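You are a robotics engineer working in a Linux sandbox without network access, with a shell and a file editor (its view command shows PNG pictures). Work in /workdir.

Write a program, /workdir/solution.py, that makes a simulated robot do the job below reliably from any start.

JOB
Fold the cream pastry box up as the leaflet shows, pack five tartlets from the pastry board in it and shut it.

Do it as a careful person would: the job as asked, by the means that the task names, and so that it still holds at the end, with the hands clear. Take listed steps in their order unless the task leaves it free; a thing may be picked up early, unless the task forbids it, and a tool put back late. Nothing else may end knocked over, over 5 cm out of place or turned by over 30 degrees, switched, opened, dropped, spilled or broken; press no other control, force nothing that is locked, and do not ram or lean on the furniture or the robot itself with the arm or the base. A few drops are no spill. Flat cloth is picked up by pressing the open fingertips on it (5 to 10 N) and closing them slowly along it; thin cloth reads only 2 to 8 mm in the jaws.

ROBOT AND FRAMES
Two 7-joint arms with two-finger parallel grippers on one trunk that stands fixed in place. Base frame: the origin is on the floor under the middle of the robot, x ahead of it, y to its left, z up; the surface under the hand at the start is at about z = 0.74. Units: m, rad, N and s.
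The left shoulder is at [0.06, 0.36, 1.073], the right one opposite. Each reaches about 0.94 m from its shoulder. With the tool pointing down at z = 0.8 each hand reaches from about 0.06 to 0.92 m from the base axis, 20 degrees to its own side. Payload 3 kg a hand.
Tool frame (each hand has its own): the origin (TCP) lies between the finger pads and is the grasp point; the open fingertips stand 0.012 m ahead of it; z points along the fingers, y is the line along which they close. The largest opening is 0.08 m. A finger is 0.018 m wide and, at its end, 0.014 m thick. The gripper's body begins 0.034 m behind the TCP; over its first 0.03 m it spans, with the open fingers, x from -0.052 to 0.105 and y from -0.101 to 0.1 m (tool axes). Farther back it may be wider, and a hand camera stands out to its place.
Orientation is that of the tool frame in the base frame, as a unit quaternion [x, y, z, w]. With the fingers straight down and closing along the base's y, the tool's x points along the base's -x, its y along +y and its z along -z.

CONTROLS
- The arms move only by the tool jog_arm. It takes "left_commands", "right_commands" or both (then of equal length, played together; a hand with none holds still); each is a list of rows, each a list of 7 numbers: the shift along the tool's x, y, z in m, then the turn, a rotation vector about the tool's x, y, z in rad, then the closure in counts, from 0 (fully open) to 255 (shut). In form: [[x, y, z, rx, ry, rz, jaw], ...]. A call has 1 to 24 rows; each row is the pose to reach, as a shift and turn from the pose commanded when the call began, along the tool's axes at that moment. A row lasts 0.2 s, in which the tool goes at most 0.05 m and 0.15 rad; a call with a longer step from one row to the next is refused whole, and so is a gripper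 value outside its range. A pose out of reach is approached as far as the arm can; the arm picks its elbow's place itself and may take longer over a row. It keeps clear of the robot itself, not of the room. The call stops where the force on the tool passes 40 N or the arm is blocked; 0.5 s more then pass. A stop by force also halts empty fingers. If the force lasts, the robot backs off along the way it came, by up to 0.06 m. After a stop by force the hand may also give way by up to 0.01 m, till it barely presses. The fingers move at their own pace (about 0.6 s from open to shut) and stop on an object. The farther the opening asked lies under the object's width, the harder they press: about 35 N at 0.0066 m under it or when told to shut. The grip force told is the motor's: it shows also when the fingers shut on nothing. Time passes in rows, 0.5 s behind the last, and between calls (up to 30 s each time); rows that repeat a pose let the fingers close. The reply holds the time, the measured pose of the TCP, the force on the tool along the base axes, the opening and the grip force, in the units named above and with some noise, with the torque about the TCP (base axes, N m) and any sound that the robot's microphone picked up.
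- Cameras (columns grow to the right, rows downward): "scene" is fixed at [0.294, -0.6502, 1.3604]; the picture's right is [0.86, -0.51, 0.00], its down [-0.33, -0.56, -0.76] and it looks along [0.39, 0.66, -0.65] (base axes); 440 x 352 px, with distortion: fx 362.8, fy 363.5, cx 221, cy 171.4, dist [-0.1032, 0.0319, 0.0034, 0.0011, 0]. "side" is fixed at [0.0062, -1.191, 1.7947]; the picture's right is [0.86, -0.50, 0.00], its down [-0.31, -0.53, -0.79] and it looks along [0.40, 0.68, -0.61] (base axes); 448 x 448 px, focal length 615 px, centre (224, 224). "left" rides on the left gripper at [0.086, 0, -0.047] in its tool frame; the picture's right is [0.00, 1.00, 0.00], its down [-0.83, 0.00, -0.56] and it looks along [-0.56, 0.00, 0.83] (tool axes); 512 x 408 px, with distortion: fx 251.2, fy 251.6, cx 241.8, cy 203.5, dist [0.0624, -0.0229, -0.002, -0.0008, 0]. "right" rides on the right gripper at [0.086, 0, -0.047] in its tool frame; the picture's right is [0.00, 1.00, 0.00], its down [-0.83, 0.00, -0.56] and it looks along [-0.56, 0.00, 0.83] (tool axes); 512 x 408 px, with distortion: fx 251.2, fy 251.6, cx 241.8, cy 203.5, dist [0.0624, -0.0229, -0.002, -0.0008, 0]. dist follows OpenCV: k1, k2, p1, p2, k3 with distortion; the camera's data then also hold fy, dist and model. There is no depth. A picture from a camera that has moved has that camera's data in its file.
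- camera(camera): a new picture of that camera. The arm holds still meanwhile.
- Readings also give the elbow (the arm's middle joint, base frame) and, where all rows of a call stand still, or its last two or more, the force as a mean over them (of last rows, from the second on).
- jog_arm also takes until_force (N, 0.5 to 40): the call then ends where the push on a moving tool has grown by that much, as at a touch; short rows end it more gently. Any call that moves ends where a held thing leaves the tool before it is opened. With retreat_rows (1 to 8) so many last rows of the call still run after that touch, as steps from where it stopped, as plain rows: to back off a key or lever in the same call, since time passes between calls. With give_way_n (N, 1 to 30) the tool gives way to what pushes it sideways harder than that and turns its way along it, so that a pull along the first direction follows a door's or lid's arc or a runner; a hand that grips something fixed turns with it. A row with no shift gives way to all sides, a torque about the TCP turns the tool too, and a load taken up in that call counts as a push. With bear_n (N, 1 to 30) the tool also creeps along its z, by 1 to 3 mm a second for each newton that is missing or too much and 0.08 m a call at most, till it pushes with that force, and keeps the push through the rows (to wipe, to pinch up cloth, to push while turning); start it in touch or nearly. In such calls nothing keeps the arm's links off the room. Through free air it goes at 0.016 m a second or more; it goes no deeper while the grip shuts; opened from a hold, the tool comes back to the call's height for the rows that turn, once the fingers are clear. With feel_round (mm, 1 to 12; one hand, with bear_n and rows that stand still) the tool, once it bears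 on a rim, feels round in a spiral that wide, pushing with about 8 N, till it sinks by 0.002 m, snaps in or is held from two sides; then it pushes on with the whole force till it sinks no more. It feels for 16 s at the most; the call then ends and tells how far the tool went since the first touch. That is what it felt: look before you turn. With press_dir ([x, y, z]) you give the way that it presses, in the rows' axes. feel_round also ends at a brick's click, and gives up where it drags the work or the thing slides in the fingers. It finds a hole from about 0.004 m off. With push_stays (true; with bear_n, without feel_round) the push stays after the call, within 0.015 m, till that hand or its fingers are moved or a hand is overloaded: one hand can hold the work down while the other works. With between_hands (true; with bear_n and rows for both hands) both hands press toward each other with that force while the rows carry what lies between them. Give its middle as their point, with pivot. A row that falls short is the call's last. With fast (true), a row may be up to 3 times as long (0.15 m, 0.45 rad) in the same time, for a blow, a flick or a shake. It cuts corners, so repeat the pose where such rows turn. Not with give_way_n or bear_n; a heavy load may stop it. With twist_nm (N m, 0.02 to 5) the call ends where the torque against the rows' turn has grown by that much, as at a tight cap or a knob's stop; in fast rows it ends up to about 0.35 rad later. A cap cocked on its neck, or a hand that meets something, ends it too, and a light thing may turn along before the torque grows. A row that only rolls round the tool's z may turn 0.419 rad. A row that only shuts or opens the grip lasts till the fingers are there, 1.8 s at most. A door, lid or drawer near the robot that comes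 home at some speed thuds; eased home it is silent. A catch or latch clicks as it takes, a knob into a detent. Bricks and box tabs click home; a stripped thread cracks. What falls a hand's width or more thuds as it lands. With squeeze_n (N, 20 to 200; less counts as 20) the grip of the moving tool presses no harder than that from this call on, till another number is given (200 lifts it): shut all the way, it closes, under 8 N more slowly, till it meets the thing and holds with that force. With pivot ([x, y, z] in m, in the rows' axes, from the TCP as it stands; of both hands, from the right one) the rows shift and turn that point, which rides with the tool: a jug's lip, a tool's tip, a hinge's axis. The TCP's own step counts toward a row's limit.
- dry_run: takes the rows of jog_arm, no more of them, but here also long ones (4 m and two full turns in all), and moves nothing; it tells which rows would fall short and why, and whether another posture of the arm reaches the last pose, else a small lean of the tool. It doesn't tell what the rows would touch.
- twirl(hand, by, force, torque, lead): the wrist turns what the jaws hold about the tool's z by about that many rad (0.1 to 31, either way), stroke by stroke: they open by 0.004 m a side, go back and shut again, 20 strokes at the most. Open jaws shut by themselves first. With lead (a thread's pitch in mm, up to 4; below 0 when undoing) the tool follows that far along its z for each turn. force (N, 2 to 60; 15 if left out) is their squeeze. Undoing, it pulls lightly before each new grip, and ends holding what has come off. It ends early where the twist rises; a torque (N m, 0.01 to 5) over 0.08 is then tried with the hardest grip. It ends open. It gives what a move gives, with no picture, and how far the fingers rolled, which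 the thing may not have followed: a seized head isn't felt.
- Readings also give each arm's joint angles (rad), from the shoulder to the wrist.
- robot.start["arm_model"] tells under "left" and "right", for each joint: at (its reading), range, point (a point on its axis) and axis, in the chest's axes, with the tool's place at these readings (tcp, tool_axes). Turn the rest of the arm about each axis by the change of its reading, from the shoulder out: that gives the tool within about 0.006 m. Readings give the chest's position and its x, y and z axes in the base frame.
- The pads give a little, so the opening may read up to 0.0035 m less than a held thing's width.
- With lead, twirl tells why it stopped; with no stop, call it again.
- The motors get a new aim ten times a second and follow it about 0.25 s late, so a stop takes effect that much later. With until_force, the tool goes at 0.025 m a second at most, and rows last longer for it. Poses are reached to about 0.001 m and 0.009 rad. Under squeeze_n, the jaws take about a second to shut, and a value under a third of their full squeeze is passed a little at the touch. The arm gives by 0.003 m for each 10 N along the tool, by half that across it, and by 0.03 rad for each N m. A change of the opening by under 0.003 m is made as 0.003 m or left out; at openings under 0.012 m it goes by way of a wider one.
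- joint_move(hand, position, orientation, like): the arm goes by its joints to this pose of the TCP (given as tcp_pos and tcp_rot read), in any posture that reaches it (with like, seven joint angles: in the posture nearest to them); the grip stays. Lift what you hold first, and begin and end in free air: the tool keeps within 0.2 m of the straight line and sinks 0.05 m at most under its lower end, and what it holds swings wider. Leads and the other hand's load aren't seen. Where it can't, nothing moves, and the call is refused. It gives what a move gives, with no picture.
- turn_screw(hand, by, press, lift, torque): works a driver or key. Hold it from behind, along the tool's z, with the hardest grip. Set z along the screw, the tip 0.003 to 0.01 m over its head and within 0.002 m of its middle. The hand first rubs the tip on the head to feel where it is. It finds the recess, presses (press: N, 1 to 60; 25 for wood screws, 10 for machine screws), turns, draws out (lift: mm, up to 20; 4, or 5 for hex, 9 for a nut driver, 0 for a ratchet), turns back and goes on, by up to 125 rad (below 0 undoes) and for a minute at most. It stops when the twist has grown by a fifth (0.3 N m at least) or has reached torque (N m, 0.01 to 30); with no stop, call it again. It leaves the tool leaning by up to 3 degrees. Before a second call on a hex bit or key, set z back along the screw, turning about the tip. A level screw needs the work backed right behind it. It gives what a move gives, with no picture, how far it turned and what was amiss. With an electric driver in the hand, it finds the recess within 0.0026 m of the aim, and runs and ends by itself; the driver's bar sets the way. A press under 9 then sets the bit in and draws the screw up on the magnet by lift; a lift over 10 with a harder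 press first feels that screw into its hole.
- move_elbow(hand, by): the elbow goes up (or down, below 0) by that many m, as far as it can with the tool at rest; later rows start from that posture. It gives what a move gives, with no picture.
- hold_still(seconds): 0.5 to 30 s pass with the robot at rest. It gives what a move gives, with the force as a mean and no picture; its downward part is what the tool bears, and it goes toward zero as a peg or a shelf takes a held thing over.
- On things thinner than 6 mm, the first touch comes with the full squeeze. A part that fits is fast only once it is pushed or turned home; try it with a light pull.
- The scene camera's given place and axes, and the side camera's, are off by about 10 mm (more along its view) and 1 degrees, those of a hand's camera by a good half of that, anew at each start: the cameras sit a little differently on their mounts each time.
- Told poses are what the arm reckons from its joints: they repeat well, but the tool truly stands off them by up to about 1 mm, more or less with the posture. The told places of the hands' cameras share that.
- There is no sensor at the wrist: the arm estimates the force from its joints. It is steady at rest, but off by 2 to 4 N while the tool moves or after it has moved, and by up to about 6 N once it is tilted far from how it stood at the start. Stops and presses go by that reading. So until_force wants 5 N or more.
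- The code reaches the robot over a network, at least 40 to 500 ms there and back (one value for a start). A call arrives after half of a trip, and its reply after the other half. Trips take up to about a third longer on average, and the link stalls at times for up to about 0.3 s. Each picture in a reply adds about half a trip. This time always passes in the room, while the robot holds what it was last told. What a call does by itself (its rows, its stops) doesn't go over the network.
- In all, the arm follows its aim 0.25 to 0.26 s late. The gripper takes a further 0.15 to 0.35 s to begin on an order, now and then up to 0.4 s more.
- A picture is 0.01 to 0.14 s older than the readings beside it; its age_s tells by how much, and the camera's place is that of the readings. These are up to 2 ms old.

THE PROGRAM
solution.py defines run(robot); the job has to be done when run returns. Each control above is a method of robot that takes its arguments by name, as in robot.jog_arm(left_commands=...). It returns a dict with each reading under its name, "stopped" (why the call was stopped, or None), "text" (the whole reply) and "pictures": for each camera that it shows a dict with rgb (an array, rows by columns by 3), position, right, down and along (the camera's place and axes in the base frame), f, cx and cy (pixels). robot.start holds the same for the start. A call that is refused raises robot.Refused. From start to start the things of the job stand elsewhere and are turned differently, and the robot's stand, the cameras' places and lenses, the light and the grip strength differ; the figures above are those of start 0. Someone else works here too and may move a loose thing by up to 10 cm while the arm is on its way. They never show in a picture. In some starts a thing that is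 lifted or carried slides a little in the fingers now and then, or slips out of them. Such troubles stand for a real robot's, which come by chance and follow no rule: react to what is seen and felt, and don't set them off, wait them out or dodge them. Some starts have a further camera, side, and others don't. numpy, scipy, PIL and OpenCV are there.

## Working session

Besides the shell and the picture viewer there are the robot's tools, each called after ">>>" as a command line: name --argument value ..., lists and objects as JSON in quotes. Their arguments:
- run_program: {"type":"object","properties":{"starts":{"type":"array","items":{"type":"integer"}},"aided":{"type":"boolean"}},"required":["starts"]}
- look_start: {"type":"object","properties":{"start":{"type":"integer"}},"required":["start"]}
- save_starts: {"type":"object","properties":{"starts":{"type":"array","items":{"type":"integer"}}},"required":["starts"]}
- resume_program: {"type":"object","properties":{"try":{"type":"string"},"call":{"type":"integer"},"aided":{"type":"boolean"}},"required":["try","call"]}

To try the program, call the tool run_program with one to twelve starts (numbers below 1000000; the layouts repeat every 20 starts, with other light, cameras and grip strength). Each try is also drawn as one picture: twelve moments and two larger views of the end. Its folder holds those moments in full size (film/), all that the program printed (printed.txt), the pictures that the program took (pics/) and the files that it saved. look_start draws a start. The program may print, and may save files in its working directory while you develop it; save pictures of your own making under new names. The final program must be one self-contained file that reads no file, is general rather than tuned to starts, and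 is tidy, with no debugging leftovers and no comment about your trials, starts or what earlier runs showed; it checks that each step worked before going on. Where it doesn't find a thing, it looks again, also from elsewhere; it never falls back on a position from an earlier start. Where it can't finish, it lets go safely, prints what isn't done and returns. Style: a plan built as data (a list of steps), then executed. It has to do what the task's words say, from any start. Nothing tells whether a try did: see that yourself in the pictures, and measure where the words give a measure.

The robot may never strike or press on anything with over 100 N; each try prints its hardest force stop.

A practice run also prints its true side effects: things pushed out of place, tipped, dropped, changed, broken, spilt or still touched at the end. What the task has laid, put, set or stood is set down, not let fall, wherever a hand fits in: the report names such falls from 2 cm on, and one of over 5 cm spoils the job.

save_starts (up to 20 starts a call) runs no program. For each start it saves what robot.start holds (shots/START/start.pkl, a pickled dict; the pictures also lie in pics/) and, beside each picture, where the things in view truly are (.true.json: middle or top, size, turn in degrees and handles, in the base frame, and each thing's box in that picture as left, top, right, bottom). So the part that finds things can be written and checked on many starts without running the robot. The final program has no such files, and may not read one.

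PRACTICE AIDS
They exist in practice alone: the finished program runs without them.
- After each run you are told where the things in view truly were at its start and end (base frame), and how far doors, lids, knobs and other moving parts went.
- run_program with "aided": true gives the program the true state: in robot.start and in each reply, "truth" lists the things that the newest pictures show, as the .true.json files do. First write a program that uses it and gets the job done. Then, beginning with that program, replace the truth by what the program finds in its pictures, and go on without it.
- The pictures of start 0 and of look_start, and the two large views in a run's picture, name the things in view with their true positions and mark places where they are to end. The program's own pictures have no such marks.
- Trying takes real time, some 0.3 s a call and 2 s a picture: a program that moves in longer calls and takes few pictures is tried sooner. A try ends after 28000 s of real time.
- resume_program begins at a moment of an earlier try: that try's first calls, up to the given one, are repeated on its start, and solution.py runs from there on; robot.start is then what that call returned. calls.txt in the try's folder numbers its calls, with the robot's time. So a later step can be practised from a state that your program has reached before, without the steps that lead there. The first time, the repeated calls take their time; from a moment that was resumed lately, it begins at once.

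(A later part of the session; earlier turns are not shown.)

```bash
cd /workdir; cat lib0.py; cat ops.py
```

```text
import numpy as np, json, time
from scipy.spatial.transform import Rotation as Rot
from PIL import Image
np.set_printoptions(suppress=True,linewidth=160)
HANDS=('left','right')
def log(*a):
    with open('log.txt','a') as f: print(*a,file=f)
def unit(v):
    v=np.array(v,float); return v/np.linalg.norm(v)
def frame(z,y=None,x=None):
    z=unit(z)
    if y is not None:
        x=unit(np.cross(y,z))
    else:
        x=np.array(x,float); x=unit(x-z*(x@z))
    return np.column_stack([x,np.cross(z,x),z])
def rz(d): return Rot.from_euler('z',d,degrees=True).as_matrix()
def ry(d): return Rot.from_euler('y',d,degrees=True).as_matrix()
def rx(d): return Rot.from_euler('x',d,degrees=True).as_matrix()
def jawof(gap): return float(np.clip(255*(1-gap/0.08),0,255))
CAMP=np.array([0.086,0,-0.047]); CAMR=np.array([[0,1,0],[-0.828,0,-0.561],[-0.561,0,0.828]]).T
def campose(pos,target,right):
    z=unit(np.array(target)-pos); x=np.array(right,float); x=unit(x-z*(x@z)); C=np.column_stack([x,np.cross(z,x),z])
    R=Rot.from_matrix(C@CAMR.T).as_matrix()
    return np.array(pos)-R@CAMP,R
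class Arms:
    def __init__(s,robot):
        s.r=robot; s.last=robot.start; s.p={}; s.R={}; s.jaw={}; s.parts={}; s.n=0
        for h in HANDS:
            s.sync(h); s.jaw[h]=jawof(robot.start[h+'_finger_gap'])
        s.note(robot.start)
        if STATE and abs(STATE['t']-robot.start['time_s'])<0.11:
            for h in HANDS: s.p[h]=np.array(STATE['p'][h]); s.R[h]=np.array(STATE['R'][h]); s.jaw[h]=STATE['jaw'][h]
            log('state restored')
    def keep(s):
        with open('state.txt','a') as f: print(json.dumps(dict(t=s.last['time_s'],p={h:s.p[h].tolist() for h in HANDS},R={h:s.R[h].tolist() for h in HANDS},jaw=s.jaw,q={h:s.last[h+'_joint angles'] for h in HANDS})),file=f)
    def note(s,r):
        s.fresh=[]
        for t in r.get('truth') or []:
            n=t['name'].replace('cream pastry box','').strip() or 'box'
            s.parts[n]=t; s.fresh.append(n)
    def angles(s):
        b=s.parts['box']
        sh=lambda n:''.join(w[0] for w in n.split()).upper() if ' ' in n else n
        return f"box {b['centre']} {b['yaw']} t{b['tilt']} "+' '.join(f"{sh(n)}={s.parts[n]['now']:.0f}" for n in sorted(s.fresh) if abs(s.parts[n].get('now',0))>0.6)
    def sync(s,h):
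        s.p[h]=np.array(s.last[h+'_tcp_pos']); s.R[h]=Rot.from_quat(s.last[h+'_tcp_rot']).as_matrix()
    def cam(s,c):
        r=s.r.camera(camera=c); s.note(r); return r['pictures'][c]
    def play(s,paths,tag='',**kw):
        """paths: hand -> list of (p,R,jaw)"""
        n=max(len(v) for v in paths.values())
        paths={h:list(v)+[v[-1]]*(n-len(v)) for h,v in paths.items()}
        for k in range(0,n,24):
            args={h+'_commands':[[float(a) for a in (*(s.R[h].T@(q-s.p[h])),*Rot.from_matrix(s.R[h].T@Q).as_rotvec(),j)] for q,Q,j in v[k:k+24]] for h,v in paths.items()}
            s.last=s.r.jog_arm(**args,**kw); s.note(s.last); s.n+=1
            for h,v in paths.items(): s.p[h],s.R[h],s.jaw[h]=v[k:k+24][-1]
            extra=[l for l in s.last['text'].split('\n') if not l.startswith(('time_s','left_','right_','chest','left joints','right joints'))]
            msg=f"[{s.last['time_s']:.1f}] {tag} "
            for h in paths:
                e=(np.array(s.last[h+'_tcp_pos'])-s.p[h])*1000
                er=np.degrees(Rot.from_matrix(s.R[h].T@Rot.from_quat(s.last[h+'_tcp_rot']).as_matrix()).magnitude())
                msg+=f"{h[0]}: e{np.round(e,1)} {er:.1f} F{np.array(s.last[h+'_ft_force'])} g{s.last[h+'_finger_gap']*1000:.1f} "
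            log(msg,'|',s.angles() if s.fresh else '',*[e.split(';')[0] for e in extra if 'so far' not in e])
            if s.last['stopped'] or any('short' in l or 'reach' in l for l in extra):
                for h in paths: s.sync(h)
                s.keep()
                if not kw.get('until_force'): raise SystemExit
                break
            s.keep()
        return s.last
    def line(s,h,way,step=0.04,rstep=0.14):
        out=[]; p0,R0,j0=s.p[h],s.R[h],s.jaw[h]
        for w in way:
            p=np.array(w[0],float); R=R0 if len(w)<2 or w[1] is None else w[1]; j=j0 if len(w)<3 else w[2]
            rv=Rot.from_matrix(R0.T@R).as_rotvec()
            n=int(max(1,np.ceil(np.linalg.norm(p-p0)/step),np.ceil(np.linalg.norm(rv)/rstep)))
            out+=[(p0+(p-p0)*i/n,R0@Rot.from_rotvec(rv*i/n).as_matrix(),j) for i in range(1,n+1)]
            p0,R0,j0=p,R,j
        return out
    def go(s,h,p,R=None,jaw=None,step=0.04,tag='',**kw):
        return s.play({h:s.line(h,[(p,R,s.jaw[h] if jaw is None else jaw)],step)},tag,**kw)
    def via(s,h,way,step=0.04,tag='',**kw):
        return s.play({h:s.line(h,way,step)},tag,**kw)
    def still(s,t=0.6,tag=''):
        r=s.r.hold_still(seconds=t); s.note(r); s.last=r; s.keep()
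        log(f"[{r['time_s']:.1f}] still {tag}",'L',r.get('left_mean force'),'R',r.get('right_mean force'),s.angles() if s.fresh else '')
        return r
FLAT={'box':(0,0),'right side':(96.5,0),'left side':(-96.5,0),'back wall':(0,74),'front wall':(0,-74),'lid':(0,122),'wall top':(0,-122),'inner wall':(0,-129),'lid flap':(0,260)}
def boxpose(A):
    """least-squares pose from the true pivots that lie on the table"""
    P=[];Q=[]
    for n,q in FLAT.items():
        if n not in A.fresh: continue
        t=A.parts[n]; p=t.get('pivot',t['centre'])
        if p[2]<0.7435: P.append(p[:2]);Q.append(np.array(q)/1000)
    P=np.array(P);Q=np.array(Q);b=A.parts['box']
    yaw=b['yaw']
    if len(P)>3:
        p=P-P.mean(0);q=Q-Q.mean(0)
        y=np.degrees(np.arctan2((q[:,0]*p[:,1]-q[:,1]*p[:,0]).sum(),(p*q).sum()))
        yaw+=np.clip((y-yaw+180)%360-180,-0.5,0.5)
    B=rz(yaw); o=P.mean(0)-B[:2,:2]@Q.mean(0)
    return np.array([*o,0.74]),B
Z=np.array([0,0,1.])
def snap(robot,fn):
    if type(robot).__name__=='Sim': robot.save('tmp/'+fn+'.pkl')
X=np.array([1.,0,0]); Y=np.array([0,1.,0])
cosd=lambda a:np.cos(np.radians(a)); sind=lambda a:np.sin(np.radians(a))
TIP,HALF=12.0,8.5
PARK={'right':((0.62,-0.42,0.92),[-1.25,0.65,1.22,2.11,-0.78,0.94,-1.16]),'left':((0.60,0.06,0.92),[-0.19,0.52,0.75,1.93,-0.46,0.87,-0.77])}
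class Job:
    def __init__(s,robot):
        s.A=Arms(robot); s.look()
    def look(s):
        s.o,s.B=boxpose(s.A)
    def pose(s,pt,across,side,gap,lean=0,tilt=0,pad=0):
        """pt (box mm): the low point of the tips' middle, or of the pad on the +across (pad=1) / -across (pad=-1) side"""
        T=Rot.from_rotvec(np.cross(across,Z)*np.radians(tilt)).as_matrix()
        z=T@(-Z*cosd(lean)-side*sind(lean)); x=T@(side*cosd(lean)-Z*sind(lean))
        p=np.array(pt,float)-T@across*pad*gap/2-z*TIP+Z*HALF*abs(sind(lean))
        return s.o+s.B@p/1000,s.B@frame(z,x=x),jawof(gap/1000)
    def az(s,h,R):
        a=np.degrees(np.arctan2(R[1,0],R[0,0])); lo=70 if h=='right' else -70
        return (a-lo)%360+lo
    def route(s,h,goal,safe=0.86):
        A=s.A; p0,R0=A.p[h],A.R[h]; p,R,j=goal
        a=np.array([*p0[:2],max(p0[2],safe)]); b=np.array([*p[:2],max(p[2],safe)])
        way=[(a,R0,A.jaw[h])] if a[2]>p0[2]+1e-4 else []
        a0,a1=s.az(h,R0),s.az(h,R)
        if abs(a1-a0)>120: m=(a0+a1)/2; way.append(((a+b)/2,frame(-Z,x=[cosd(m),sind(m),0]),j))
        return A.line(h,way+[(b,R,j),(p,R,j)],0.045)
    def move(s,tag='',**goals):
        return s.A.play({h:s.route(h,g) for h,g in goals.items()},tag)
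    def park(s,h):
        return (np.array(PARK[h][0]),frame(-Z,x=[0,1 if h=='left' else -1,0]),0)
    def home(s,h):
        A=s.A; p,R,_=s.park(h)
        A.last=A.r.joint_move(hand=h,position=p.tolist(),orientation=Rot.from_matrix(R).as_quat().tolist(),like=PARK[h][1]); A.note(A.last); A.sync(h); A.keep()
        log('home',h,A.last[h+'_joint angles'],A.last[h+'_tcp_pos'])
    def hold(s,h,xy,across,side,gap,lean,press=10):
        A=s.A
        s.move('to hold',**{h:s.pose((*xy,9),across,side,gap,lean)})
        A.via(h,[s.pose((*xy,3-press),across,side,gap,lean)],step=0.003,tag='hold')
    def brace(s,h,u,d=7):
        s.A.go(h,s.A.p[h]+s.B@u*d/1000,step=0.004,tag='brace'); s.look()
    def lift(s,h,dz=0.012):
        s.A.go(h,s.A.p[h]+Z*(dz+0.01),step=0.008,tag='lift')
    def angle(s,name,default=None):
        A=s.A
        if name in A.fresh: return A.parts[name]['now']
        log('no truth for',name); return default
    def err(s,h): return s.B.T@(np.array(s.A.last[h+'_tcp_pos'])-s.A.p[h])*1000
    def dwell(s,t): s.A.still(t)
    def seat(s,h,at,u,r,z,give):
        """pad against the edge at r until the arm gives by `give`; returns the depth"""
        A=s.A; e=s.err(h); z-=e[2]; d=give+1
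        A.via(h,[at(r+5,max(z,0)+3),at(r+4,z),at(r-d,z-1)],step=0.003,tag='in')
        for k in range(3):
            miss=give-(s.err(h)-e)@u
            if abs(miss)<0.7: break
            d+=miss*1.4; A.via(h,[at(r-d,z-1)],step=0.003,tag='in+')
        return d,e
    def crack(s,h,name,hinge,u,side,L,give=4.3,top=25,lean=0):
        A=s.A; hinge=np.array([*hinge,0.])
        at=lambda r,z:s.pose(hinge+u*r+Z*z,u,side,80,lean,-2.5,pad=1)
        s.move('to edge',**{h:at(L+8,8)})
        for z in (-1.2,-2,0.8,-1.2,-2):
            s.look(); d,e=s.seat(h,at,u,L,z,give)
            cuts=np.linspace(0,top,1+round(L*top/900)+0)
            for a,b in zip(cuts,cuts[1:]):
                A.via(h,[at(L*cosd(t)-d-min(1,t/10),L*sind(t)-e[2]) for t in np.linspace(a,b,7)[1:]],tag=f'arc{b:.0f}')
                held=(s.err(h)-e)@u
                if held<1.2: break
                d+=np.clip(give-held,-1.5,1.5)
            if held>1.2: s.dwell(2)
            A.via(h,[at(L+6,L*sind(top)-8),at(L+8,8)],step=0.01,tag='release')
            if held>1.2: return True
        raise SystemExit
    def raise_panel(s,h,name,hinge,u,side,L,lean=20,give=4,top=50,gap=80,over=False):
        A=s.A; hinge=np.array([*hinge,0.]); s.look(); rest=0 if over else s.angle(name,8)
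        at=lambda r,z:s.pose(hinge+u*r+Z*z,u,side,gap,lean,-12 if over else -2.5,pad=1)
        (s.move('to edge',**{h:at(L+8,8)}) if over else A.via(h,[at(L+8,8)],tag='regrip')); z=-6 if over else max(2.5,L*sind(rest)-7)
        d,e=s.seat(h,at,u,L*cosd(rest),z,give)
        A.via(h,[at(L*cosd(t)-d*np.clip((60-t)/35,0.25,1),z+L*(sind(t)-sind(rest))-e[2]) for t in np.linspace(rest,top,int(L/8)+3)[1:]],tag=f'arc{top}')
        s.look()
    def push_panel(s,h,hinge,u,side,L,start,end,lean=20):
        A=s.A; hinge=np.array([*hinge,0.]); r=L-9; s.look()
        at=lambda r,z:s.pose(hinge+u*r+Z*z,u,side,80,lean,-2.5,pad=1)
        s.move('to push',**{h:at(L+4,L*sind(start)+4)})
        A.via(h,[at(L+3,L*sind(start)-11)]+[at(L*cosd(t)+1.5-max(0,60-t)/10,L*sind(t)-9) if t<=90 else at(r*cosd(t)+1.5*sind(t),1.5+r*sind(t)-1.5*cosd(t)) for t in np.linspace(start,end,int((end-start)/6))],step=0.008,tag=f'push{end}')
        s.dwell(6)
        A.via(h,[at(r*cosd(end)+8,r*sind(end)+10),at(4,L+2),at(22,L+14)],step=0.012,tag='off')
    def sides(s):
        A=s.A; s.look(); s.hold('left',(0,-40),X,-Y,80,22,12)
        for sx in (1,-1):
            n='right side' if sx>0 else 'left side'
            s.brace('left',X*sx,6 if sx>0 else 9)
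            if sx<0: s.crack('right',n,(96.5*sx,22),X*sx,Y,48,lean=3)
            s.raise_panel('right',n,(96.5*sx,22),X*sx,Y,48,10,top=72,over=sx>0); s.dwell(3)
            A.via(h:='right',[(A.p[h]+s.B@X*sx*0.03,),(A.p[h]+s.B@X*sx*0.03+Z*0.03,)],step=0.012,tag='release')
        s.move(right=s.pose((0,60,120),X,Y,80,20)); s.lift('left'); s.look(); s.hold('left',(0,-108),X,-Y,80,20,10)
        for sx in (-1,1): s.push_panel('right',(96.5*sx,-20),X*sx,Y,48,36,139,20)
    def ear(s,h,sx,sy,end=138,lean=0,z=20):
        A=s.A; u=X*sx; side=Y*sy
        at=lambda x,y,z=z:s.pose((sx*x,sy*y,z),u,side,80,lean,0,pad=1)
        def on(f):
            if f<=90: r=42+6*f/90; hx=98+2*f/90; return at(hx-r*sind(f)+1.5*cosd(f),71+r*cosd(f)+1.5*sind(f)+8.7)
            r=34+4*(f-90)/60; return at(100.5-r*sind(f)/0.98+1.5*cosd(f)-14,71+r*cosd(f)+1.5*sind(f)+8.7)
        s.look(); s.move('to ear',**{h:at(114,121.7,40)})
        A.via(h,[at(114,121.7)]+[on(f) for f in (*range(0,91,15),*np.linspace(105,end,5))],step=0.008,tag='ear sweep'); s.dwell(4)
        A.via(h,[on(f) for f in (130,110,90,70)]+[(on(70)[0]+Z*0.055,)],step=0.015,tag='ear off')
    def yaw(s): return np.degrees(np.arctan2(s.B[1,0],s.B[0,0]))%360
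    def drag(s,d):
        A=s.A; h='right'; d=np.array([*d,0.]); b=s.B.T
        s.hold(h,(b@(-d*1000*0.12))[:2],b@X,b@-Y,80,20,press=4)
        A.play({h:A.line(h,[(A.p[h]+d/0.82,)],0.006)},'drag')
        s.lift(h); s.look()
    def swing(s,a):
        A=s.A; h='right'; sx=np.sign(a); u=X*sx
        at=lambda r,z:s.pose((sx*r,215,z),u,Y,80,10,-2.5,pad=1)
        s.move('to swing',**{h:at(141,10)})
        A.via(h,[at(140,4),at(139,1.3),at(132,1.3)],step=0.003,tag='in')
        c=s.o+s.B@np.array([0,-0.04,0]); p,R=A.p[h],A.R[h]
        A.play({h:[(c+rz(t)@(p-c),rz(t)@R,0) for t in np.linspace(0,a,int(abs(a)/2)+2)[1:]]},'swing')
        A.via(h,[(A.p[h]+rz(a)@s.B@u*0.005,),(A.p[h]+rz(a)@s.B@u*0.005+Z*0.02,)],step=0.01,tag='off'); s.look()
    def place(s,goal=(0.60,-0.205)):
        for k in range(8):
            d=np.array(goal)-s.o[:2]; a=180-s.yaw(); n=np.linalg.norm(d); log('place',d,a)
            if n>(0.012 if abs(a)<3 else 0.03): s.drag(d*min(1,0.16/n))
            elif abs(a)>=3: s.swing(np.clip(a,-35,35))
            else: break
        s.move(right=s.park('right'))
    def pinch(s,h,sx,y,side,lean=15,r=27,ang=78):
        """take a side wall; at(ang, up, gap) is the hold with the wall at that angle and its foot lifted by up"""
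        A=s.A; s.look(); at=lambda ang,up=0,g=0,r=r:s.pose((sx*(96.5+r*cosd(ang)-up*up/386),y,1.5+r*sind(ang)+up),X*sx,side,g,lean,ang-90)
        s.move('to pinch',**{h:at(ang,0,44,70)})
        A.via(h,[at(ang,0,44)],step=0.015,tag='down'); A.play({h:[at(ang,0,g) for g in(30,20,12,0,0,0)]},'pinch')
        return at
    def front_up(s,shift=0.07):
        A=s.A; h='left'; grip=s.pinch('right',1,25,Y); up=50
        at=lambda y,z,l=22:s.pose((62,y-8.7*cosd(l),z-17*sind(l)),X,-Y,12,l)
        A.play({'right':[grip(78+12*k/6,up*k/6) for k in range(1,7)],h:s.route(h,at(-188,60))},'tip up')
        A.via(h,[at(-186,26),at(-170.5,26)],step=0.01,tag='under')
        A.play({'right':[grip(90-20*k/8,up*(1-k/8)) for k in range(1,9)],h:[at(-170.5+13*(k/8)**1.6,26+k/2) for k in range(1,9)]},'lower')
        r=lambda t:89-t/18
        for ts in((24,28,32,36),(42,48,56,64),(72,80,86)):
            A.via(h,[at(-74-(r(t)*cosd(t)+1.5*sind(t)),1.5+r(t)*sind(t)) for t in ts],step=0.012,tag='wall up')
        s.dwell(3)
        A.via(h,[at(-125,72),at(-170,72),at(-175,110)],step=0.012,tag='release')
        s.o=s.o-s.B@Y*shift
        A.play({'right':A.line('right',[grip(78)],0.012),h:A.line(h,[at(-175,110)],0.012)},'shift')
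        A.via('right',[grip(78,0,30)]*3+[grip(78,0,30,75)],step=0.02,tag='let go')
    def chain(s,f,w,i,r):
        """point r along the inner wall, and its direction"""
        p=np.array([-74,1.5])
        for L,a in((48,f),(7,f+w),(r,f+w+i)): p=p+L*np.array([-cosd(a),sind(a)])
        return p,f+w+i
    def roll(s):
        A=s.A; h='left'; s.look()
        def at(f,w,i,gap=0,r=26,off=0):
            p,a=s.chain(f,w,i,r); p=p+off*np.array([sind(a),cosd(a)])
            return s.pose((0,*p),Y,X,gap,0,a-90)
        s.move('to roll',left=at(72,0,0,80,66,-30),right=s.pose((0,150,80),X,Y,80,15)); s.hold('right',(0,150),X,Y,80,15,7); s.look()
        A.via(h,[at(72,0,0,80,10,-30),at(72,0,0,70,14,-12),at(72,0,0,50,22,-3),at(72,0,0,30),at(72,0,0,12)]+[at(72,0,0)]*3,step=0.012,tag='take')
        A.via(h,[at(72-37*k,60*k,35*k) for k in np.linspace(0,1,12)],step=0.008,tag='roll'); s.dwell(4)
        A.via(h,[at(42,48,22),at(45,36,16),at(45,36,16,30),at(45,36,16,50),at(45,36,16,50,70)],step=0.012,tag='off')
    def tuck(s):
        A=s.A; h='left'; s.look()
        at=lambda y,z,gap,t=0:s.pose((0,y,z),Y,X,gap,0,t,pad=1)
        s.move('to tuck',left=at(-175,50,12,15),right=s.pose((0,135,80),X,Y,80,15)); s.hold('right',(0,135),X,Y,80,15,7); s.look(); way=[]
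        for w in((-140,52,12,15),(-125,66,12,15),(-108,80,12,15),(-95,86,12,10),(-82,84,12,5),(-72,76,14),(-62,66,20),(-54,56,30),(-48,48,42),(-45,40,42),(-45,32,38),(-48,24,32),(-51,16,28),(-55,12,22),(-60,13,17),(-64,14,12),(-66,15,9),(-68,15,5),(-68,11,5)):
            way+=[at(*w)]
            if w[:2] in((-95,86),(-54,56),(-45,32),(-55,12),(-64,14),(-68,15),(-68,11)): A.via(h,way+way[-1:],step=0.005,tag=f'tuck{w}'); way=[]
        A.via(h,[at(-66,13,9),at(-62,13,17),at(-56,13,30),at(-40,13,60),at(-30,13,76)],step=0.015,tag='open'); A.via(h,[at(-28,80,76)],step=0.02,tag='up')
```

```bash
cd /workdir; cat sim.py; cat e.py e2.py mk.py f.sh t1.py tk.py x.py show.sh cfg.py
```

```text
"""My own rough model of the card blank and two floating hands, with the robot's API."""
import numpy as np, mujoco, pickle, cv2
from scipy.spatial.transform import Rotation as Rot
import kin
T=1.5
def sx(poly,s): return [(s*x,y) for x,y in poly]
PAN={}  # name: parent, pivot, axis, polygons, crease length
def R_(x0,x1,y0,y1): return [(x0,y0),(x1,y0),(x1,y1),(x0,y1)]
PAN['box']=(None,(0,0),None,[R_(-96.5,96.5,-65.3,74),R_(-96.5,96.5,-74,-69.7),R_(-96.5,-72,-69.7,-65.3),R_(72,96.5,-69.7,-65.3),R_(-35,35,-69.7,-65.3)],0)
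for s,n in((1,'right'),(-1,'left')):
    PAN[n+' side']=('box',(s*96.5,0),(0,-s,0),[sx(R_(96.5,144.5,-71,71),s)],142)
    PAN[n+' front ear']=(n+' side',(s*121,-71),(-1,0,0),[sx([(99.5,-71),(99.5,-130),(133,-130),(143,-112),(143,-71)],s)],44)
    PAN[n+' back ear']=(n+' side',(s*121,71),(1,0,0),[sx([(99.5,71),(99.5,125.5),(133,125.5),(143,107),(143,71)],s)],44)
PAN['front wall']=('box',(0,-74),(-1,0,0),[R_(-98,98,-122,-74)],193)
PAN['wall top']=('front wall',(0,-122),(-1,0,0),[R_(-94,94,-129,-122)],188)
PAN['inner wall']=('wall top',(0,-129),(-1,0,0),[[(-94,-129),(94,-129),(89,-175),(-89,-175)],R_(37,70,-177.3,-175),R_(-70,-37,-177.3,-175)],188)
PAN['back wall']=('box',(0,74),(1,0,0),[R_(-96.5,96.5,74,122)],193)
PAN['lid']=('back wall',(0,122),(1,0,0),[R_(-92,92,122,260)],184)
PAN['lid flap']=('lid',(0,260),(1,0,0),[[(-86,260),(86,260),(75,300),(-75,300)]],172)
for s,n in((1,'right'),(-1,'left')):
    PAN[n+' lid wing']=('lid',(s*92,191),(0,-s,0),[sx([(92,128),(105,134),(117,146),(132,173),(132,238),(92,252)],s)],125)
def f(v): return ' '.join(f'{a:.6f}' for a in np.ravel(v))
def build(mu_pad=1.0,edge=0.40):
    assets=[]
    def body(n):
        par,piv,ax,polys,L=PAN[n]; piv=np.array(piv,float)
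        pp=np.array(PAN[par][1]) if par else 0
        s=f'<body name="{n}" pos="{f([*((piv-pp)/1000),0])}">'+(f'<joint name="{n}" axis="{f(ax)}" damping="{L*4e-5}" armature="2e-5" frictionloss="{L*7e-5}"/>' if par else '<freejoint name="box"/>')
        for i,p in enumerate(polys):
            p=np.array(p,float)-piv; com='class="card"'
            if len(p)==4 and len(set(p[:,0]))==2 and len(set(p[:,1]))==2:
                s+=f'<geom name="{n}.{i}" {com} type="box" pos="{f([*p.mean(0)/1000,0])}" size="{f([*np.ptp(p,axis=0)/2000,T/1000])}"/>'
            else:
                assets.append(f'<mesh name="{n}{i}" vertex="{f([[x/1000,y/1000,z/1000] for x,y in p for z in(-T,T)])}"/>'); s+=f'<geom name="{n}.{i}" {com} type="mesh" mesh="{n}{i}"/>'
        return s+''.join(body(c) for c in PAN if PAN[c][0]==n)+'</body>'
    blank=body('box')
    v=[]
    for s in(1,-1):
        for y in(1,14): v+=[(s*6.7,y,12.1),(s*8.1,y,11.7),(s*8.7,y,10.3)]
        v+=[(s*10.5,26,-25),(s*10.5,26,-36),(s*10.5,11,-25),(s*10.5,11,-36),(s*8.7,8,-7)]
    assets.append(f'<mesh name="fin" vertex="{f(np.array(v)/1000)}"/>')
    v=[(sx_*x,sy*y,z) for sx_ in(1,-1) for sy in(1,-1) for x,y,z in((17,93,-34),(24,101,-42),(28,101,-70),(28,96,-110),(20,88,-122))]
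    assets.append(f'<mesh name="hand" vertex="{f(np.array(v)/1000)}"/>')
    hands='';act=''
    for h in('left','right'):
        fin=''
        for k,q in(('a','1 0 0 0'),('b','0 0 0 1')):
            fin+=f'''<body name="{h}_{k}" quat="{q}" gravcomp="1"><inertial pos="0 0 0" mass="0.05" diaginertia="1e-5 1e-5 1e-5"/><joint name="{h}_{k}" type="slide" axis="0 1 0" range="0 0.04" armature="0.2" damping="60"/>
            <geom name="{h} finger{k}" class="rob" type="mesh" mesh="fin" friction="{mu_pad}" rgba=".8 .8 .8 1"/><geom name="{h} pad{k}" class="pad" type="box" size=".0085 .004 .0085" pos="0 .0055 .0034"/>'''
            for i,(x,z,hz) in enumerate(((.0055,.009,.003),(-.0055,.009,.003),(.0055,-.0021,.0035),(-.0055,-.0021,.0035))):
                fin+=f'<geom name="{h} pad{k}{i}" class="pad" type="box" size=".003 .002 {hz}" pos="{x} .002 {z}"/>'
            fin+='</body>'
        hands+=f'''<body name="{h}_ref" mocap="true"><site name="{h}_ref"/></body><body name="{h}" gravcomp="1"><joint name="{h}" type="free"/><inertial pos="0 0 0" mass="2" diaginertia=".02 .02 .02"/><site name="{h}"/>
        <geom name="{h} body" class="rob" type="mesh" mesh="hand"/><geom name="{h} block" class="rob" type="box" pos="-.039 0 -.058" size=".013 .017 .017" rgba=".15 .15 .15 1"/>
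        <geom name="{h} cam" class="rob" type="box" pos=".089 0 -.064" size=".013 .014 .013" euler="0 -34 0" rgba=".15 .15 .15 1"/><geom name="{h} stalk" class="rob" type="capsule" fromto=".08 0 -.07 .028 0 -.09" size=".006" rgba=".15 .15 .15 1"/>
        <geom name="{h} wrist" class="rob" type="cylinder" pos="0 0 -.18" size=".045 .07"/>{fin}</body>'''
        for i in range(6):
            g=np.eye(6)[i]; act+=f'<position site="{h}" refsite="{h}_ref" gear="{f(g)}" kp="{2500 if i<3 else 33}" kv="{130 if i<3 else 1.5}"/>'
    for h in('left','right'): act+=f'<position name="{h}_j" joint="{h}_a" kp="10000" forcerange="-70 70"/>'
    eq=''.join(f'<joint joint1="{h}_a" joint2="{h}_b" solref="0.003 1" solimp="0.99 0.999 0.001"/>' for h in('left','right'))
    ex=''.join(f'<exclude body1="{h}_a" body2="{h}_b"/>' for h in('left','right'))
    return f'''<mujoco><option timestep="0.001" integrator="implicitfast" cone="elliptic" impratio="10"/>
    <default><geom solref="0.005 1" solimp="0.97 0.999 0.0005"/><default class="card"><geom density="170" friction="0.5" rgba=".85 .75 .55 1"/></default><default class="rob"><geom friction="0.3" rgba=".9 .9 .95 1" mass="0"/></default><default class="pad"><geom friction="{mu_pad}" rgba=".2 .2 .2 1" mass="0"/></default></default>
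    <asset>{''.join(assets)}</asset><worldbody><geom name="table" type="box" pos="{edge+.4} 0 .72" size=".4 .9 .02" friction="0.05" rgba=".45 .35 .25 1"/>{blank}{hands}</worldbody><equality>{eq}</equality><contact>{ex}</contact><actuator>{act}</actuator></mujoco>'''
class Refused(Exception): pass
class Sim:
    Refused=Refused
    def __init__(s,xy=(0.60,-0.17),yaw=180,mu=1.0,tau=1.2,hard=0.0,keep=0.65,edge=0.4,snap=None,rests=None,fast=False):
        s.m=mujoco.MjModel.from_xml_string(build(mu,edge)); s.d=mujoco.MjData(s.m); m,d=s.m,s.d
        s.names=[n for n in PAN if n!='box']; s.jid=np.array([m.joint(n).id for n in s.names]); s.qa=m.jnt_qposadr[s.jid]
        s.ty=np.array([PAN[n][4]*tau/1000 for n in s.names]); s.keepf=keep; s.y0=np.radians(12)
        s.hi=np.full(len(s.names),s.y0); s.lo=-s.hi; s.rest=s.hi*0
        d.joint('box').qpos[:]=[*xy,0.7415,*Rot.from_euler('z',yaw,degrees=True).as_quat(scalar_first=True)]
        s.fast=fast; s.hard=hard
        sh=lambda n:''.join(w[0] for w in n.split()).upper() if ' ' in n else n
        for i,n in enumerate(s.names):
            v=(rests or {}); s.rest[i]=d.qpos[s.qa[i]]=np.radians(v.get(sh(n),v.get(sh(n)[1:],0)))
        s.hi=np.maximum(s.hi,s.rest/keep+s.y0)
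        s.cmd={};s.q={};s.jaw={};s.jawnow={}
        for h,y in(('left',0.3),('right',-0.25)):
            s.cmd[h]=(np.array([0.55,y,1.02]),np.diag([-1.,1,-1])); s.jaw[h]=s.jawnow[h]=0.04
            d.joint(h).qpos[:]=[*s.cmd[h][0],0,0,1,0]; d.joint(h+'_a').qpos=d.joint(h+'_b').qpos=0.04
            s.q[h]=kin.ik(h,*s.cmd[h])[0]
        s.film=[];s.touch={};s.warn=[]
        if snap:
            z=pickle.load(open(snap,'rb')); d.qpos[:]=z.pop('qpos'); d.time=z.pop('time'); s.__dict__.update(z)
        for h in s.cmd: s.aim(h,*s.cmd[h])
        s.steps(50); s.start=s.reply()
    def save(s,fn): pickle.dump(dict(qpos=s.d.qpos.copy(),time=s.d.time,hi=s.hi,lo=s.lo,rest=s.rest,cmd=s.cmd,q=s.q,jaw=s.jaw,jawnow=s.jawnow),open(fn,'wb'))
    def aim(s,h,p,R):
        i=s.m.body(h+'_ref').mocapid[0]; s.d.mocap_pos[i]=p; s.d.mocap_quat[i]=Rot.from_matrix(R).as_quat(scalar_first=True)
    def relax(s,dt):
        th=s.d.qpos[s.qa]; r=s.rest; y=s.y0
        goal=np.sign(th)*s.keepf*np.maximum(0,abs(th)-y); g=r.copy()
        up=th>r+y; dn=th<r-y
        g=np.where(up,np.maximum(r,np.where(th>0,goal,th-y)),np.where(dn,np.minimum(r,np.where(th<0,goal,th+y)),r))
        s.rest=r+(g-r)*(1-np.exp(-dt/2.0)); s.hi=np.maximum(s.hi,th); s.lo=np.minimum(s.lo,th)
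        s.m.jnt_stiffness[s.jid]=s.ty/np.maximum(y,np.maximum(s.hi-s.rest,np.where(s.rest>0,0,s.rest-s.lo)))*(1+s.hard*np.maximum(0,abs(th)-y)); s.m.qpos_spring[s.qa]=s.rest
    def steps(s,n,speed=1):
        m,d=s.m,s.d
        for _ in range(n//5):
            s.relax(0.005*speed)
            for k,h in enumerate(('left','right')):
                s.jawnow[h]+=np.clip(s.jaw[h]-s.jawnow[h],-0.00033,0.00033); d.ctrl[12+k]=s.jawnow[h]
            mujoco.mj_step(m,d,5)
    def contacts(s):
        m,d=s.m,s.d; F=np.zeros(6); acc={}
        for i in range(d.ncon):
            a,b=(m.geom(g).name.split('.')[0].rstrip('0123') for g in d.contact.geom[i])
            isr=lambda n:n.split()[-1] in('fingera','fingerb','pada','padb','body','block','cam','stalk','wrist')
            if isr(a) or isr(b):
                mujoco.mj_contactForce(m,d,i,F); k=f'{a}|{b}' if isr(a) else f'{b}|{a}'; acc[k]=acc.get(k,0)+F[0]
        for k,v in acc.items():
            if v>0.2: s.touch[k]=max(s.touch.get(k,0),v)
    def force(s,h):
        return (s.d.site(h).xpos-s.d.site(h+'_ref').xpos)*2500
    def jog_arm(s,left_commands=None,right_commands=None,**kw):
        rows={h:r for h,r in(('left',left_commands),('right',right_commands)) if r}
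        base=dict(s.cmd); n=len(next(iter(rows.values()))); stopped=None; assert n<=24
        for i in range(n):
            seg={}
            for h,r in rows.items():
                r=np.array(r[i]); p0,R0=s.cmd[h]; p=base[h][0]+base[h][1]@r[:3]; R=base[h][1]@Rot.from_rotvec(r[3:6]).as_matrix()
                rv=Rot.from_matrix(R0.T@R).as_rotvec()
                if np.linalg.norm(p-p0)>0.0501 or np.linalg.norm(rv)>0.1501: raise Refused(f'row {i}')
                seg[h]=(p0,p,R0,rv); s.cmd[h]=(p,R); s.jaw[h]=0.04*(1-r[6]/255) if r[6]<254.5 else -0.0055
                if s.fast: continue
                s.q[h],e=kin.ik(h,p,R,s.q[h],it=40)
                if e>0.002: s.warn.append(f'{h} REACH {e*1000:.0f} q={np.round(s.q[h],2)}')
                z,nm=kin.lowest(h,s.q[h])
                if z<0.76 and nm[:2] not in('ha','bl','ca'): s.warn.append(f'{h} LOW {nm} {z:.3f}')
            c=(1,) if s.fast else kin.clearance(s.q['left'],s.q['right'])
            if c[0]<0.008: s.warn.append(f'CLEAR {c[0]*1000:.0f} {c[1]} {c[2]}')
            for k in range(1,11):
                for h,(p0,p,R0,rv) in seg.items(): s.aim(h,p0+(p-p0)*k/10,R0@Rot.from_rotvec(rv*k/10).as_matrix())
                s.steps(20)
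                if k%5==0: s.contacts()
            s.film.append(s.d.qpos.copy())
            for h in s.cmd:
                if np.linalg.norm(s.force(h))>40: s.warn.append(f'{h} FORCE {np.linalg.norm(s.force(h)):.0f} row {i}')
        s.steps(500); s.contacts(); s.film.append(s.d.qpos.copy())
        return s.reply()
    def joint_move(s,hand,position,orientation,like):
        h=hand; s.cmd[h]=(np.array(position),Rot.from_quat(orientation).as_matrix()); s.q[h]=kin.ik(h,*s.cmd[h],like)[0]
        s.d.joint(h).qpos[:]=[*position,orientation[3],*orientation[:3]]; s.aim(h,*s.cmd[h]); s.steps(50); return s.reply()
    def hold_still(s,seconds): s.steps(600,seconds/0.6); return s.reply()
    def reply(s):
        d=s.d; r=dict(time_s=round(d.time,1),stopped=None,pictures={})
        for h in s.cmd:
            r[h+'_tcp_pos']=np.round(d.site(h).xpos,4).tolist(); r[h+'_tcp_rot']=Rot.from_matrix(d.site(h).xmat.reshape(3,3)).as_quat().tolist()
            r[h+'_ft_force']=r[h+'_mean force']=np.round(s.force(h),1).tolist(); r[h+'_finger_gap']=2*d.joint(h+'_a').qpos[0]; r[h+'_joint angles']=s.q[h].tolist(); r[h+'_gripper_force']=round(abs(d.actuator(h+'_j').force[0])/2,1)
        B=d.body('box').xmat.reshape(3,3)
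        r['truth']=[dict(name='cream pastry box',centre=np.round(d.body('box').xpos,3).tolist(),yaw=round(float(np.degrees(np.arctan2(B[1,0],B[0,0]))),1),tilt=round(float(np.degrees(np.arccos(min(1,B[2,2]))))))]
        r['truth']+=[dict(name='cream pastry box '+n,pivot=d.body(n).xpos.tolist(),centre=d.body(n).xipos.tolist(),now=float(np.degrees(d.qpos[a]))) for n,a in zip(s.names,s.qa)]
        w=s.warn; w=w if len(w)<3 else [w[0],f'..{len(w)}..',min(w,key=lambda t:int(t.split()[1]) if t.startswith('CLEAR') else 99),w[-1]]
        r['text']='\n'.join(w+['{'+', '.join(f"{k.replace('left ','L.',1) if k.startswith('left') else k.replace('right ','R.',1)} {v:.0f}" for k,v in s.touch.items())+'}']); s.warn=[]; s.touch={}
        return r
    def render(s,qpos=None,eye=(0.3,-0.25,0.3),at=None,W=320,H=240,fov=38):
        m=s.m; d=mujoco.MjData(m); d.qpos[:]=s.d.qpos if qpos is None else qpos; mujoco.mj_forward(m,d)
        b=d.body('box'); yaw=np.arctan2(b.xmat[3],b.xmat[0]); B=Rot.from_euler('z',yaw).as_matrix()
        at=b.xpos+B@np.array((0,0,0.04) if at is None else at); e=at+B@np.array(eye)
        z=(at-e)/np.linalg.norm(at-e); x=np.cross(z,[0,1e-3,1]); x/=np.linalg.norm(x); y=np.cross(z,x); fo=H/2/np.tan(np.radians(fov/2))
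        U,V=np.meshgrid(np.arange(W)-W/2,np.arange(H)-H/2); D=z+U[...,None]/fo*x+V[...,None]/fo*y; n=W*H
        gid=np.zeros(n,np.int32); dist=np.zeros(n); nor=np.zeros(3*n)
        mujoco.mj_multiRay(m,d,e,D.ravel(),None,1,-1,gid,dist,nor,n,5.0)
        N=nor.reshape(H,W,3); G=gid.reshape(H,W); sh=0.55+0.3*np.abs(N@z)+0.2*(N@np.array([0.3,0.5,0.8]))
        im=np.where(G[...,None]>=0,m.geom_rgba[G,:3]*sh[...,None],0.6)
        Bd=m.geom_bodyid[G]; im[1:][(Bd[1:]!=Bd[:-1])]*=0.5; im[:,1:][(Bd[:,1:]!=Bd[:,:-1])]*=0.5
        return (np.clip(im,0,1)*255).astype(np.uint8)
    def sheet(s,fn,n=12,cols=4,span=None,**kw):
        a,b=span or (0,len(s.film)); idx=np.linspace(a,b-1,n).astype(int)
        ims=[cv2.putText(s.render(s.film[i],**kw),str(i),(3,14),0,0.5,(255,255,255)) for i in idx]
        cv2.imwrite(fn,np.vstack([np.hstack(ims[i:i+cols]) for i in range(0,n,cols)])[...,::-1])
exec(open('ops.py').read())
def run(robot):
    J=Job(robot); A=J.A
    J.place((0.485,-0.205)); J.sides()
    J.ear('right',1,1); J.ear('right',-1,1)
    J.move(left=J.pose((0,-150,120),X,-Y,80,0),right=J.pose((0,135,120),X,Y,80,10)); J.look()
    J.hold('right',(0,110),X,Y,80,15,press=7)
    J.ear('left',1,-1,132); J.ear('left',-1,-1,132,lean=8)
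    J.lift('right'); J.move(right=J.pose((0,36,100),X,Y,80,2),left=J.pose((0,-160,120),X,-Y,80,0))
    snap(robot,'ears')
exec(open('ops.py').read())
VIEW=dict(eye=(0.45,-0.05,0.12),at=(0,-0.07,0.05))
def run(robot):
    J=Job(robot); A=J.A
    J.front_up(); J.roll()
    snap(robot,'rolled')
"""mk.py script [try call]: assemble solution.py from lib0 + script (+ the commanded pose at a resumed call)"""
import sys,json,glob
st=None
if len(sys.argv)>2:
    d='runs/'+sys.argv[2]; t=[float(l.split()[1]) for l in open(d+'/calls.txt') if l.split()[0]==sys.argv[3]][0]
    for f in glob.glob(d+'/**/state.txt',recursive=True):
        for l in open(f):
            j=json.loads(l)
            if j['t']<=t+0.11: st=j
    if st: print('state at',st['t'],'for',t); st['t']=t
open('solution.py','w').write(f'STATE={st!r}\n'+open('lib0.py').read()+open(sys.argv[1]).read().replace("exec(open('ops.py').read())",open('ops.py').read()))
#!/bin/bash
python3 t1.py "$@" | sed 's/| box [^t]*t/t/; s/[LR].\(pad\|finger\).|\(box\|lid\|back wall\) [0-9]*,* *//g' | grep -E "CLEAR|REACH|FORCE|body|cam|block|${G:-XXX}" | cut -c1-250
import time,sys,re
STATE=None
exec(open('lib0.py').read())
def log(*a):
    t=' '.join(str(x) for x in a); t=re.sub(r'e\[[^\]]*\] [\d.]+ ','',t); t=t.replace(', 0.741]',']').replace('  ',' ')
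    print(t[:300])
from sim import Sim
import os
arg=sys.argv[2] if len(sys.argv)>2 else ''
rests={k:float(v) for k,v in(a.split('=') for a in arg.split())} if '=' in arg else None
robot=Sim((rests or {}).get('X',0.60)*np.array([1,0])+[0,(rests or {}).get('Y',-0.203)],180,edge=0.415,snap=arg if 'pkl' in arg else None,rests=rests)
exec(open(sys.argv[1]).read())
if 'pkl' not in arg:
    for h in HANDS: robot.start=robot.joint_move(h,PARK[h][0],Rot.from_matrix(frame(-Z,x=[0,1 if h=='left' else -1,0])).as_quat(),PARK[h][1])
STATE=dict(t=robot.start['time_s'],p={h:robot.cmd[h][0] for h in HANDS},R={h:robot.cmd[h][1] for h in HANDS},jaw={h:jawof(2*robot.jaw[h]) for h in HANDS})
t=time.time(); run(robot); robot.sheet('tmp/a.png',**globals().get('VIEW',dict(eye=(0.35,-0.35,0.25))))
"""tuck study on my model"""
import sys,time,numpy as np
STATE=None
exec(open('lib0.py').read())
OUT=[]
def log(*a): OUT.append(' '.join(str(x) for x in a))
from sim import Sim
exec(open('ops.py').read())
def setup(S=79,E=76,FW=35,mu=1,keep=0.65,tau=1.2,hard=0.0):
    r=Sim((0.60,-0.2),180,rests=dict(S=S,FE=E,BE=80,FW=FW,WT=3),fast=True,mu=mu,keep=keep,tau=tau,hard=hard)
    J=Job(r); A=J.A
    def put(h,g):
        r.joint_move(h,g[0],Rot.from_matrix(g[1]).as_quat(),PARK[h][1]); A.p[h],A.R[h],A.jaw[h]=g; r.jaw[h]=r.jawnow[h]=0.04*(1-g[2]/255)
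    return r,J,put
def ang(r):
    g=lambda n:np.degrees(r.d.joint(n).qpos[0])
    return np.array([g(n) for n in('front wall','wall top','inner wall','right front ear','left front ear','right side')])
def trial(path,dy=0,dz=0,verbose=False,**kw):
    r,J,put=setup(**kw); A=J.A
    put('right',J.pose((0,125,4),X,Y,80,15)); A.via('right',[J.pose((0,125,-4),X,Y,80,15)],step=0.003)
    at=lambda y,z,gap,t=0:J.pose((0,y+dy,z+dz),Y,X,gap,0,t,pad=1)
    put('left',at(*path[0])); worst=0; ear=0
    for w in path[1:]:
        if len(w)==1: A.still(w[0]); continue
        A.via('left',[at(*w)],step=0.005); a=ang(r); f=r.force('left'); worst=max(worst,np.linalg.norm(f)); ear=max(ear,a[3],a[4])
        if verbose: print(w,np.round(a).astype(int),int(a[:3].sum()),np.round(J.B.T@f,0),r.d.body('box').xpos.round(4)[1],OUT[-1].split('{')[-1][:110].replace('R.pada|lid','').replace('R.padb|lid',''))
    return r,ang(r),worst,ear
if __name__=='__main__':
    exec(open(sys.argv[1]).read())
exec(open('ops.py').read())
def run(robot):
    s=Job(robot); A=s.A; h='left'
    if type(robot).__name__=='Sim': s.hold('right',(0,36),X,Y,80,2,10)
    at=lambda y,z,l=22:s.pose((0,y-8.7*cosd(l),z-17*sind(l)),X,-Y,40,l)
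    def rep(t): log('Q',t,[round(A.parts[n]['now'],1) for n in('front wall','wall top','inner wall','right front ear','left front ear','right side','left side')],np.round(s.err(h),1)[1:],A.last['left_ft_force'][1:])
    s.move('turn',**{h:at(-182,75)}); A.via(h,[at(-182,18),at(-163,20)],step=0.012); rep(0)
    on=lambda t:at(-74-(86*cosd(t)+1.5*sind(t)),1.5+86*sind(t))
    for t in(20,26,32,40,50,60,-1,55,50,45,40,35,40,45,50,55,60,70,80,-1,70,60,50,40):
        if t<0: A.still(5); A.via(h,[(A.p[h],)])
        else: A.via(h,[on(t)],step=0.006)
        rep(t)
#!/bin/bash
d=${D:-$(ls -dt runs/*/ | head -1)}; echo $d; cat $(find $d -name log.txt) | sed 's/, 0.74[0-2]\]/]/; s/  */ /g; s/ g80.0//; s/ t0//; s/box //' | grep -vE "${V:-XXX}" | cut -c1-${W:-260}
"""cfg.py 'FW=94 WT=55 ...' : set angles in my model, list near pairs, draw"""
import sys,numpy as np,mujoco,cv2,itertools
from sim import Sim,PAN
s=Sim((0.53,-0.2),180); m,d=s.m,s.d
sh=lambda n:''.join(w[0] for w in n.split()).upper() if ' ' in n else n
ims=[]
for arg in sys.argv[1:]:
    v=dict((k,float(x)) for k,x in (t.split('=') for t in arg.split()))
    for n,a in zip(s.names,s.qa): d.qpos[a]=np.radians(v.get(sh(n),v.get(sh(n)[1:],0)))
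    mujoco.mj_forward(m,d); out=[]
    G=[g for g in range(m.ngeom) if m.geom(g).name.split('.')[0] in PAN]
    for a,b in itertools.combinations(G,2):
        na,nb=(m.geom(g).name.split('.')[0] for g in(a,b))
        if na==nb or PAN[na][0]==nb or PAN[nb][0]==na or 'left' in na+nb: continue
        ft=np.zeros(6); di=mujoco.mj_geomDistance(m,d,a,b,0.01,ft)
        if di<0.0015:
            B=d.body('box').xmat.reshape(3,3); out.append(f"{sh(na)}|{sh(nb)} {di*1000:.1f} at {np.round(B.T@(ft[:3]-d.body('box').xpos)*1000+[0,0,1.5])}")
    print(arg,'\n  ','; '.join(out))
    ims.append(np.hstack([s.render(eye=e,at=(0.03,-0.05,0.04),W=400,H=300) for e in((0.3,0,0.02),(0.0,0.25,0.12),(0.12,0.05,0.25))]))
cv2.imwrite('tmp/a.png',np.vstack(ims)[...,::-1])
```

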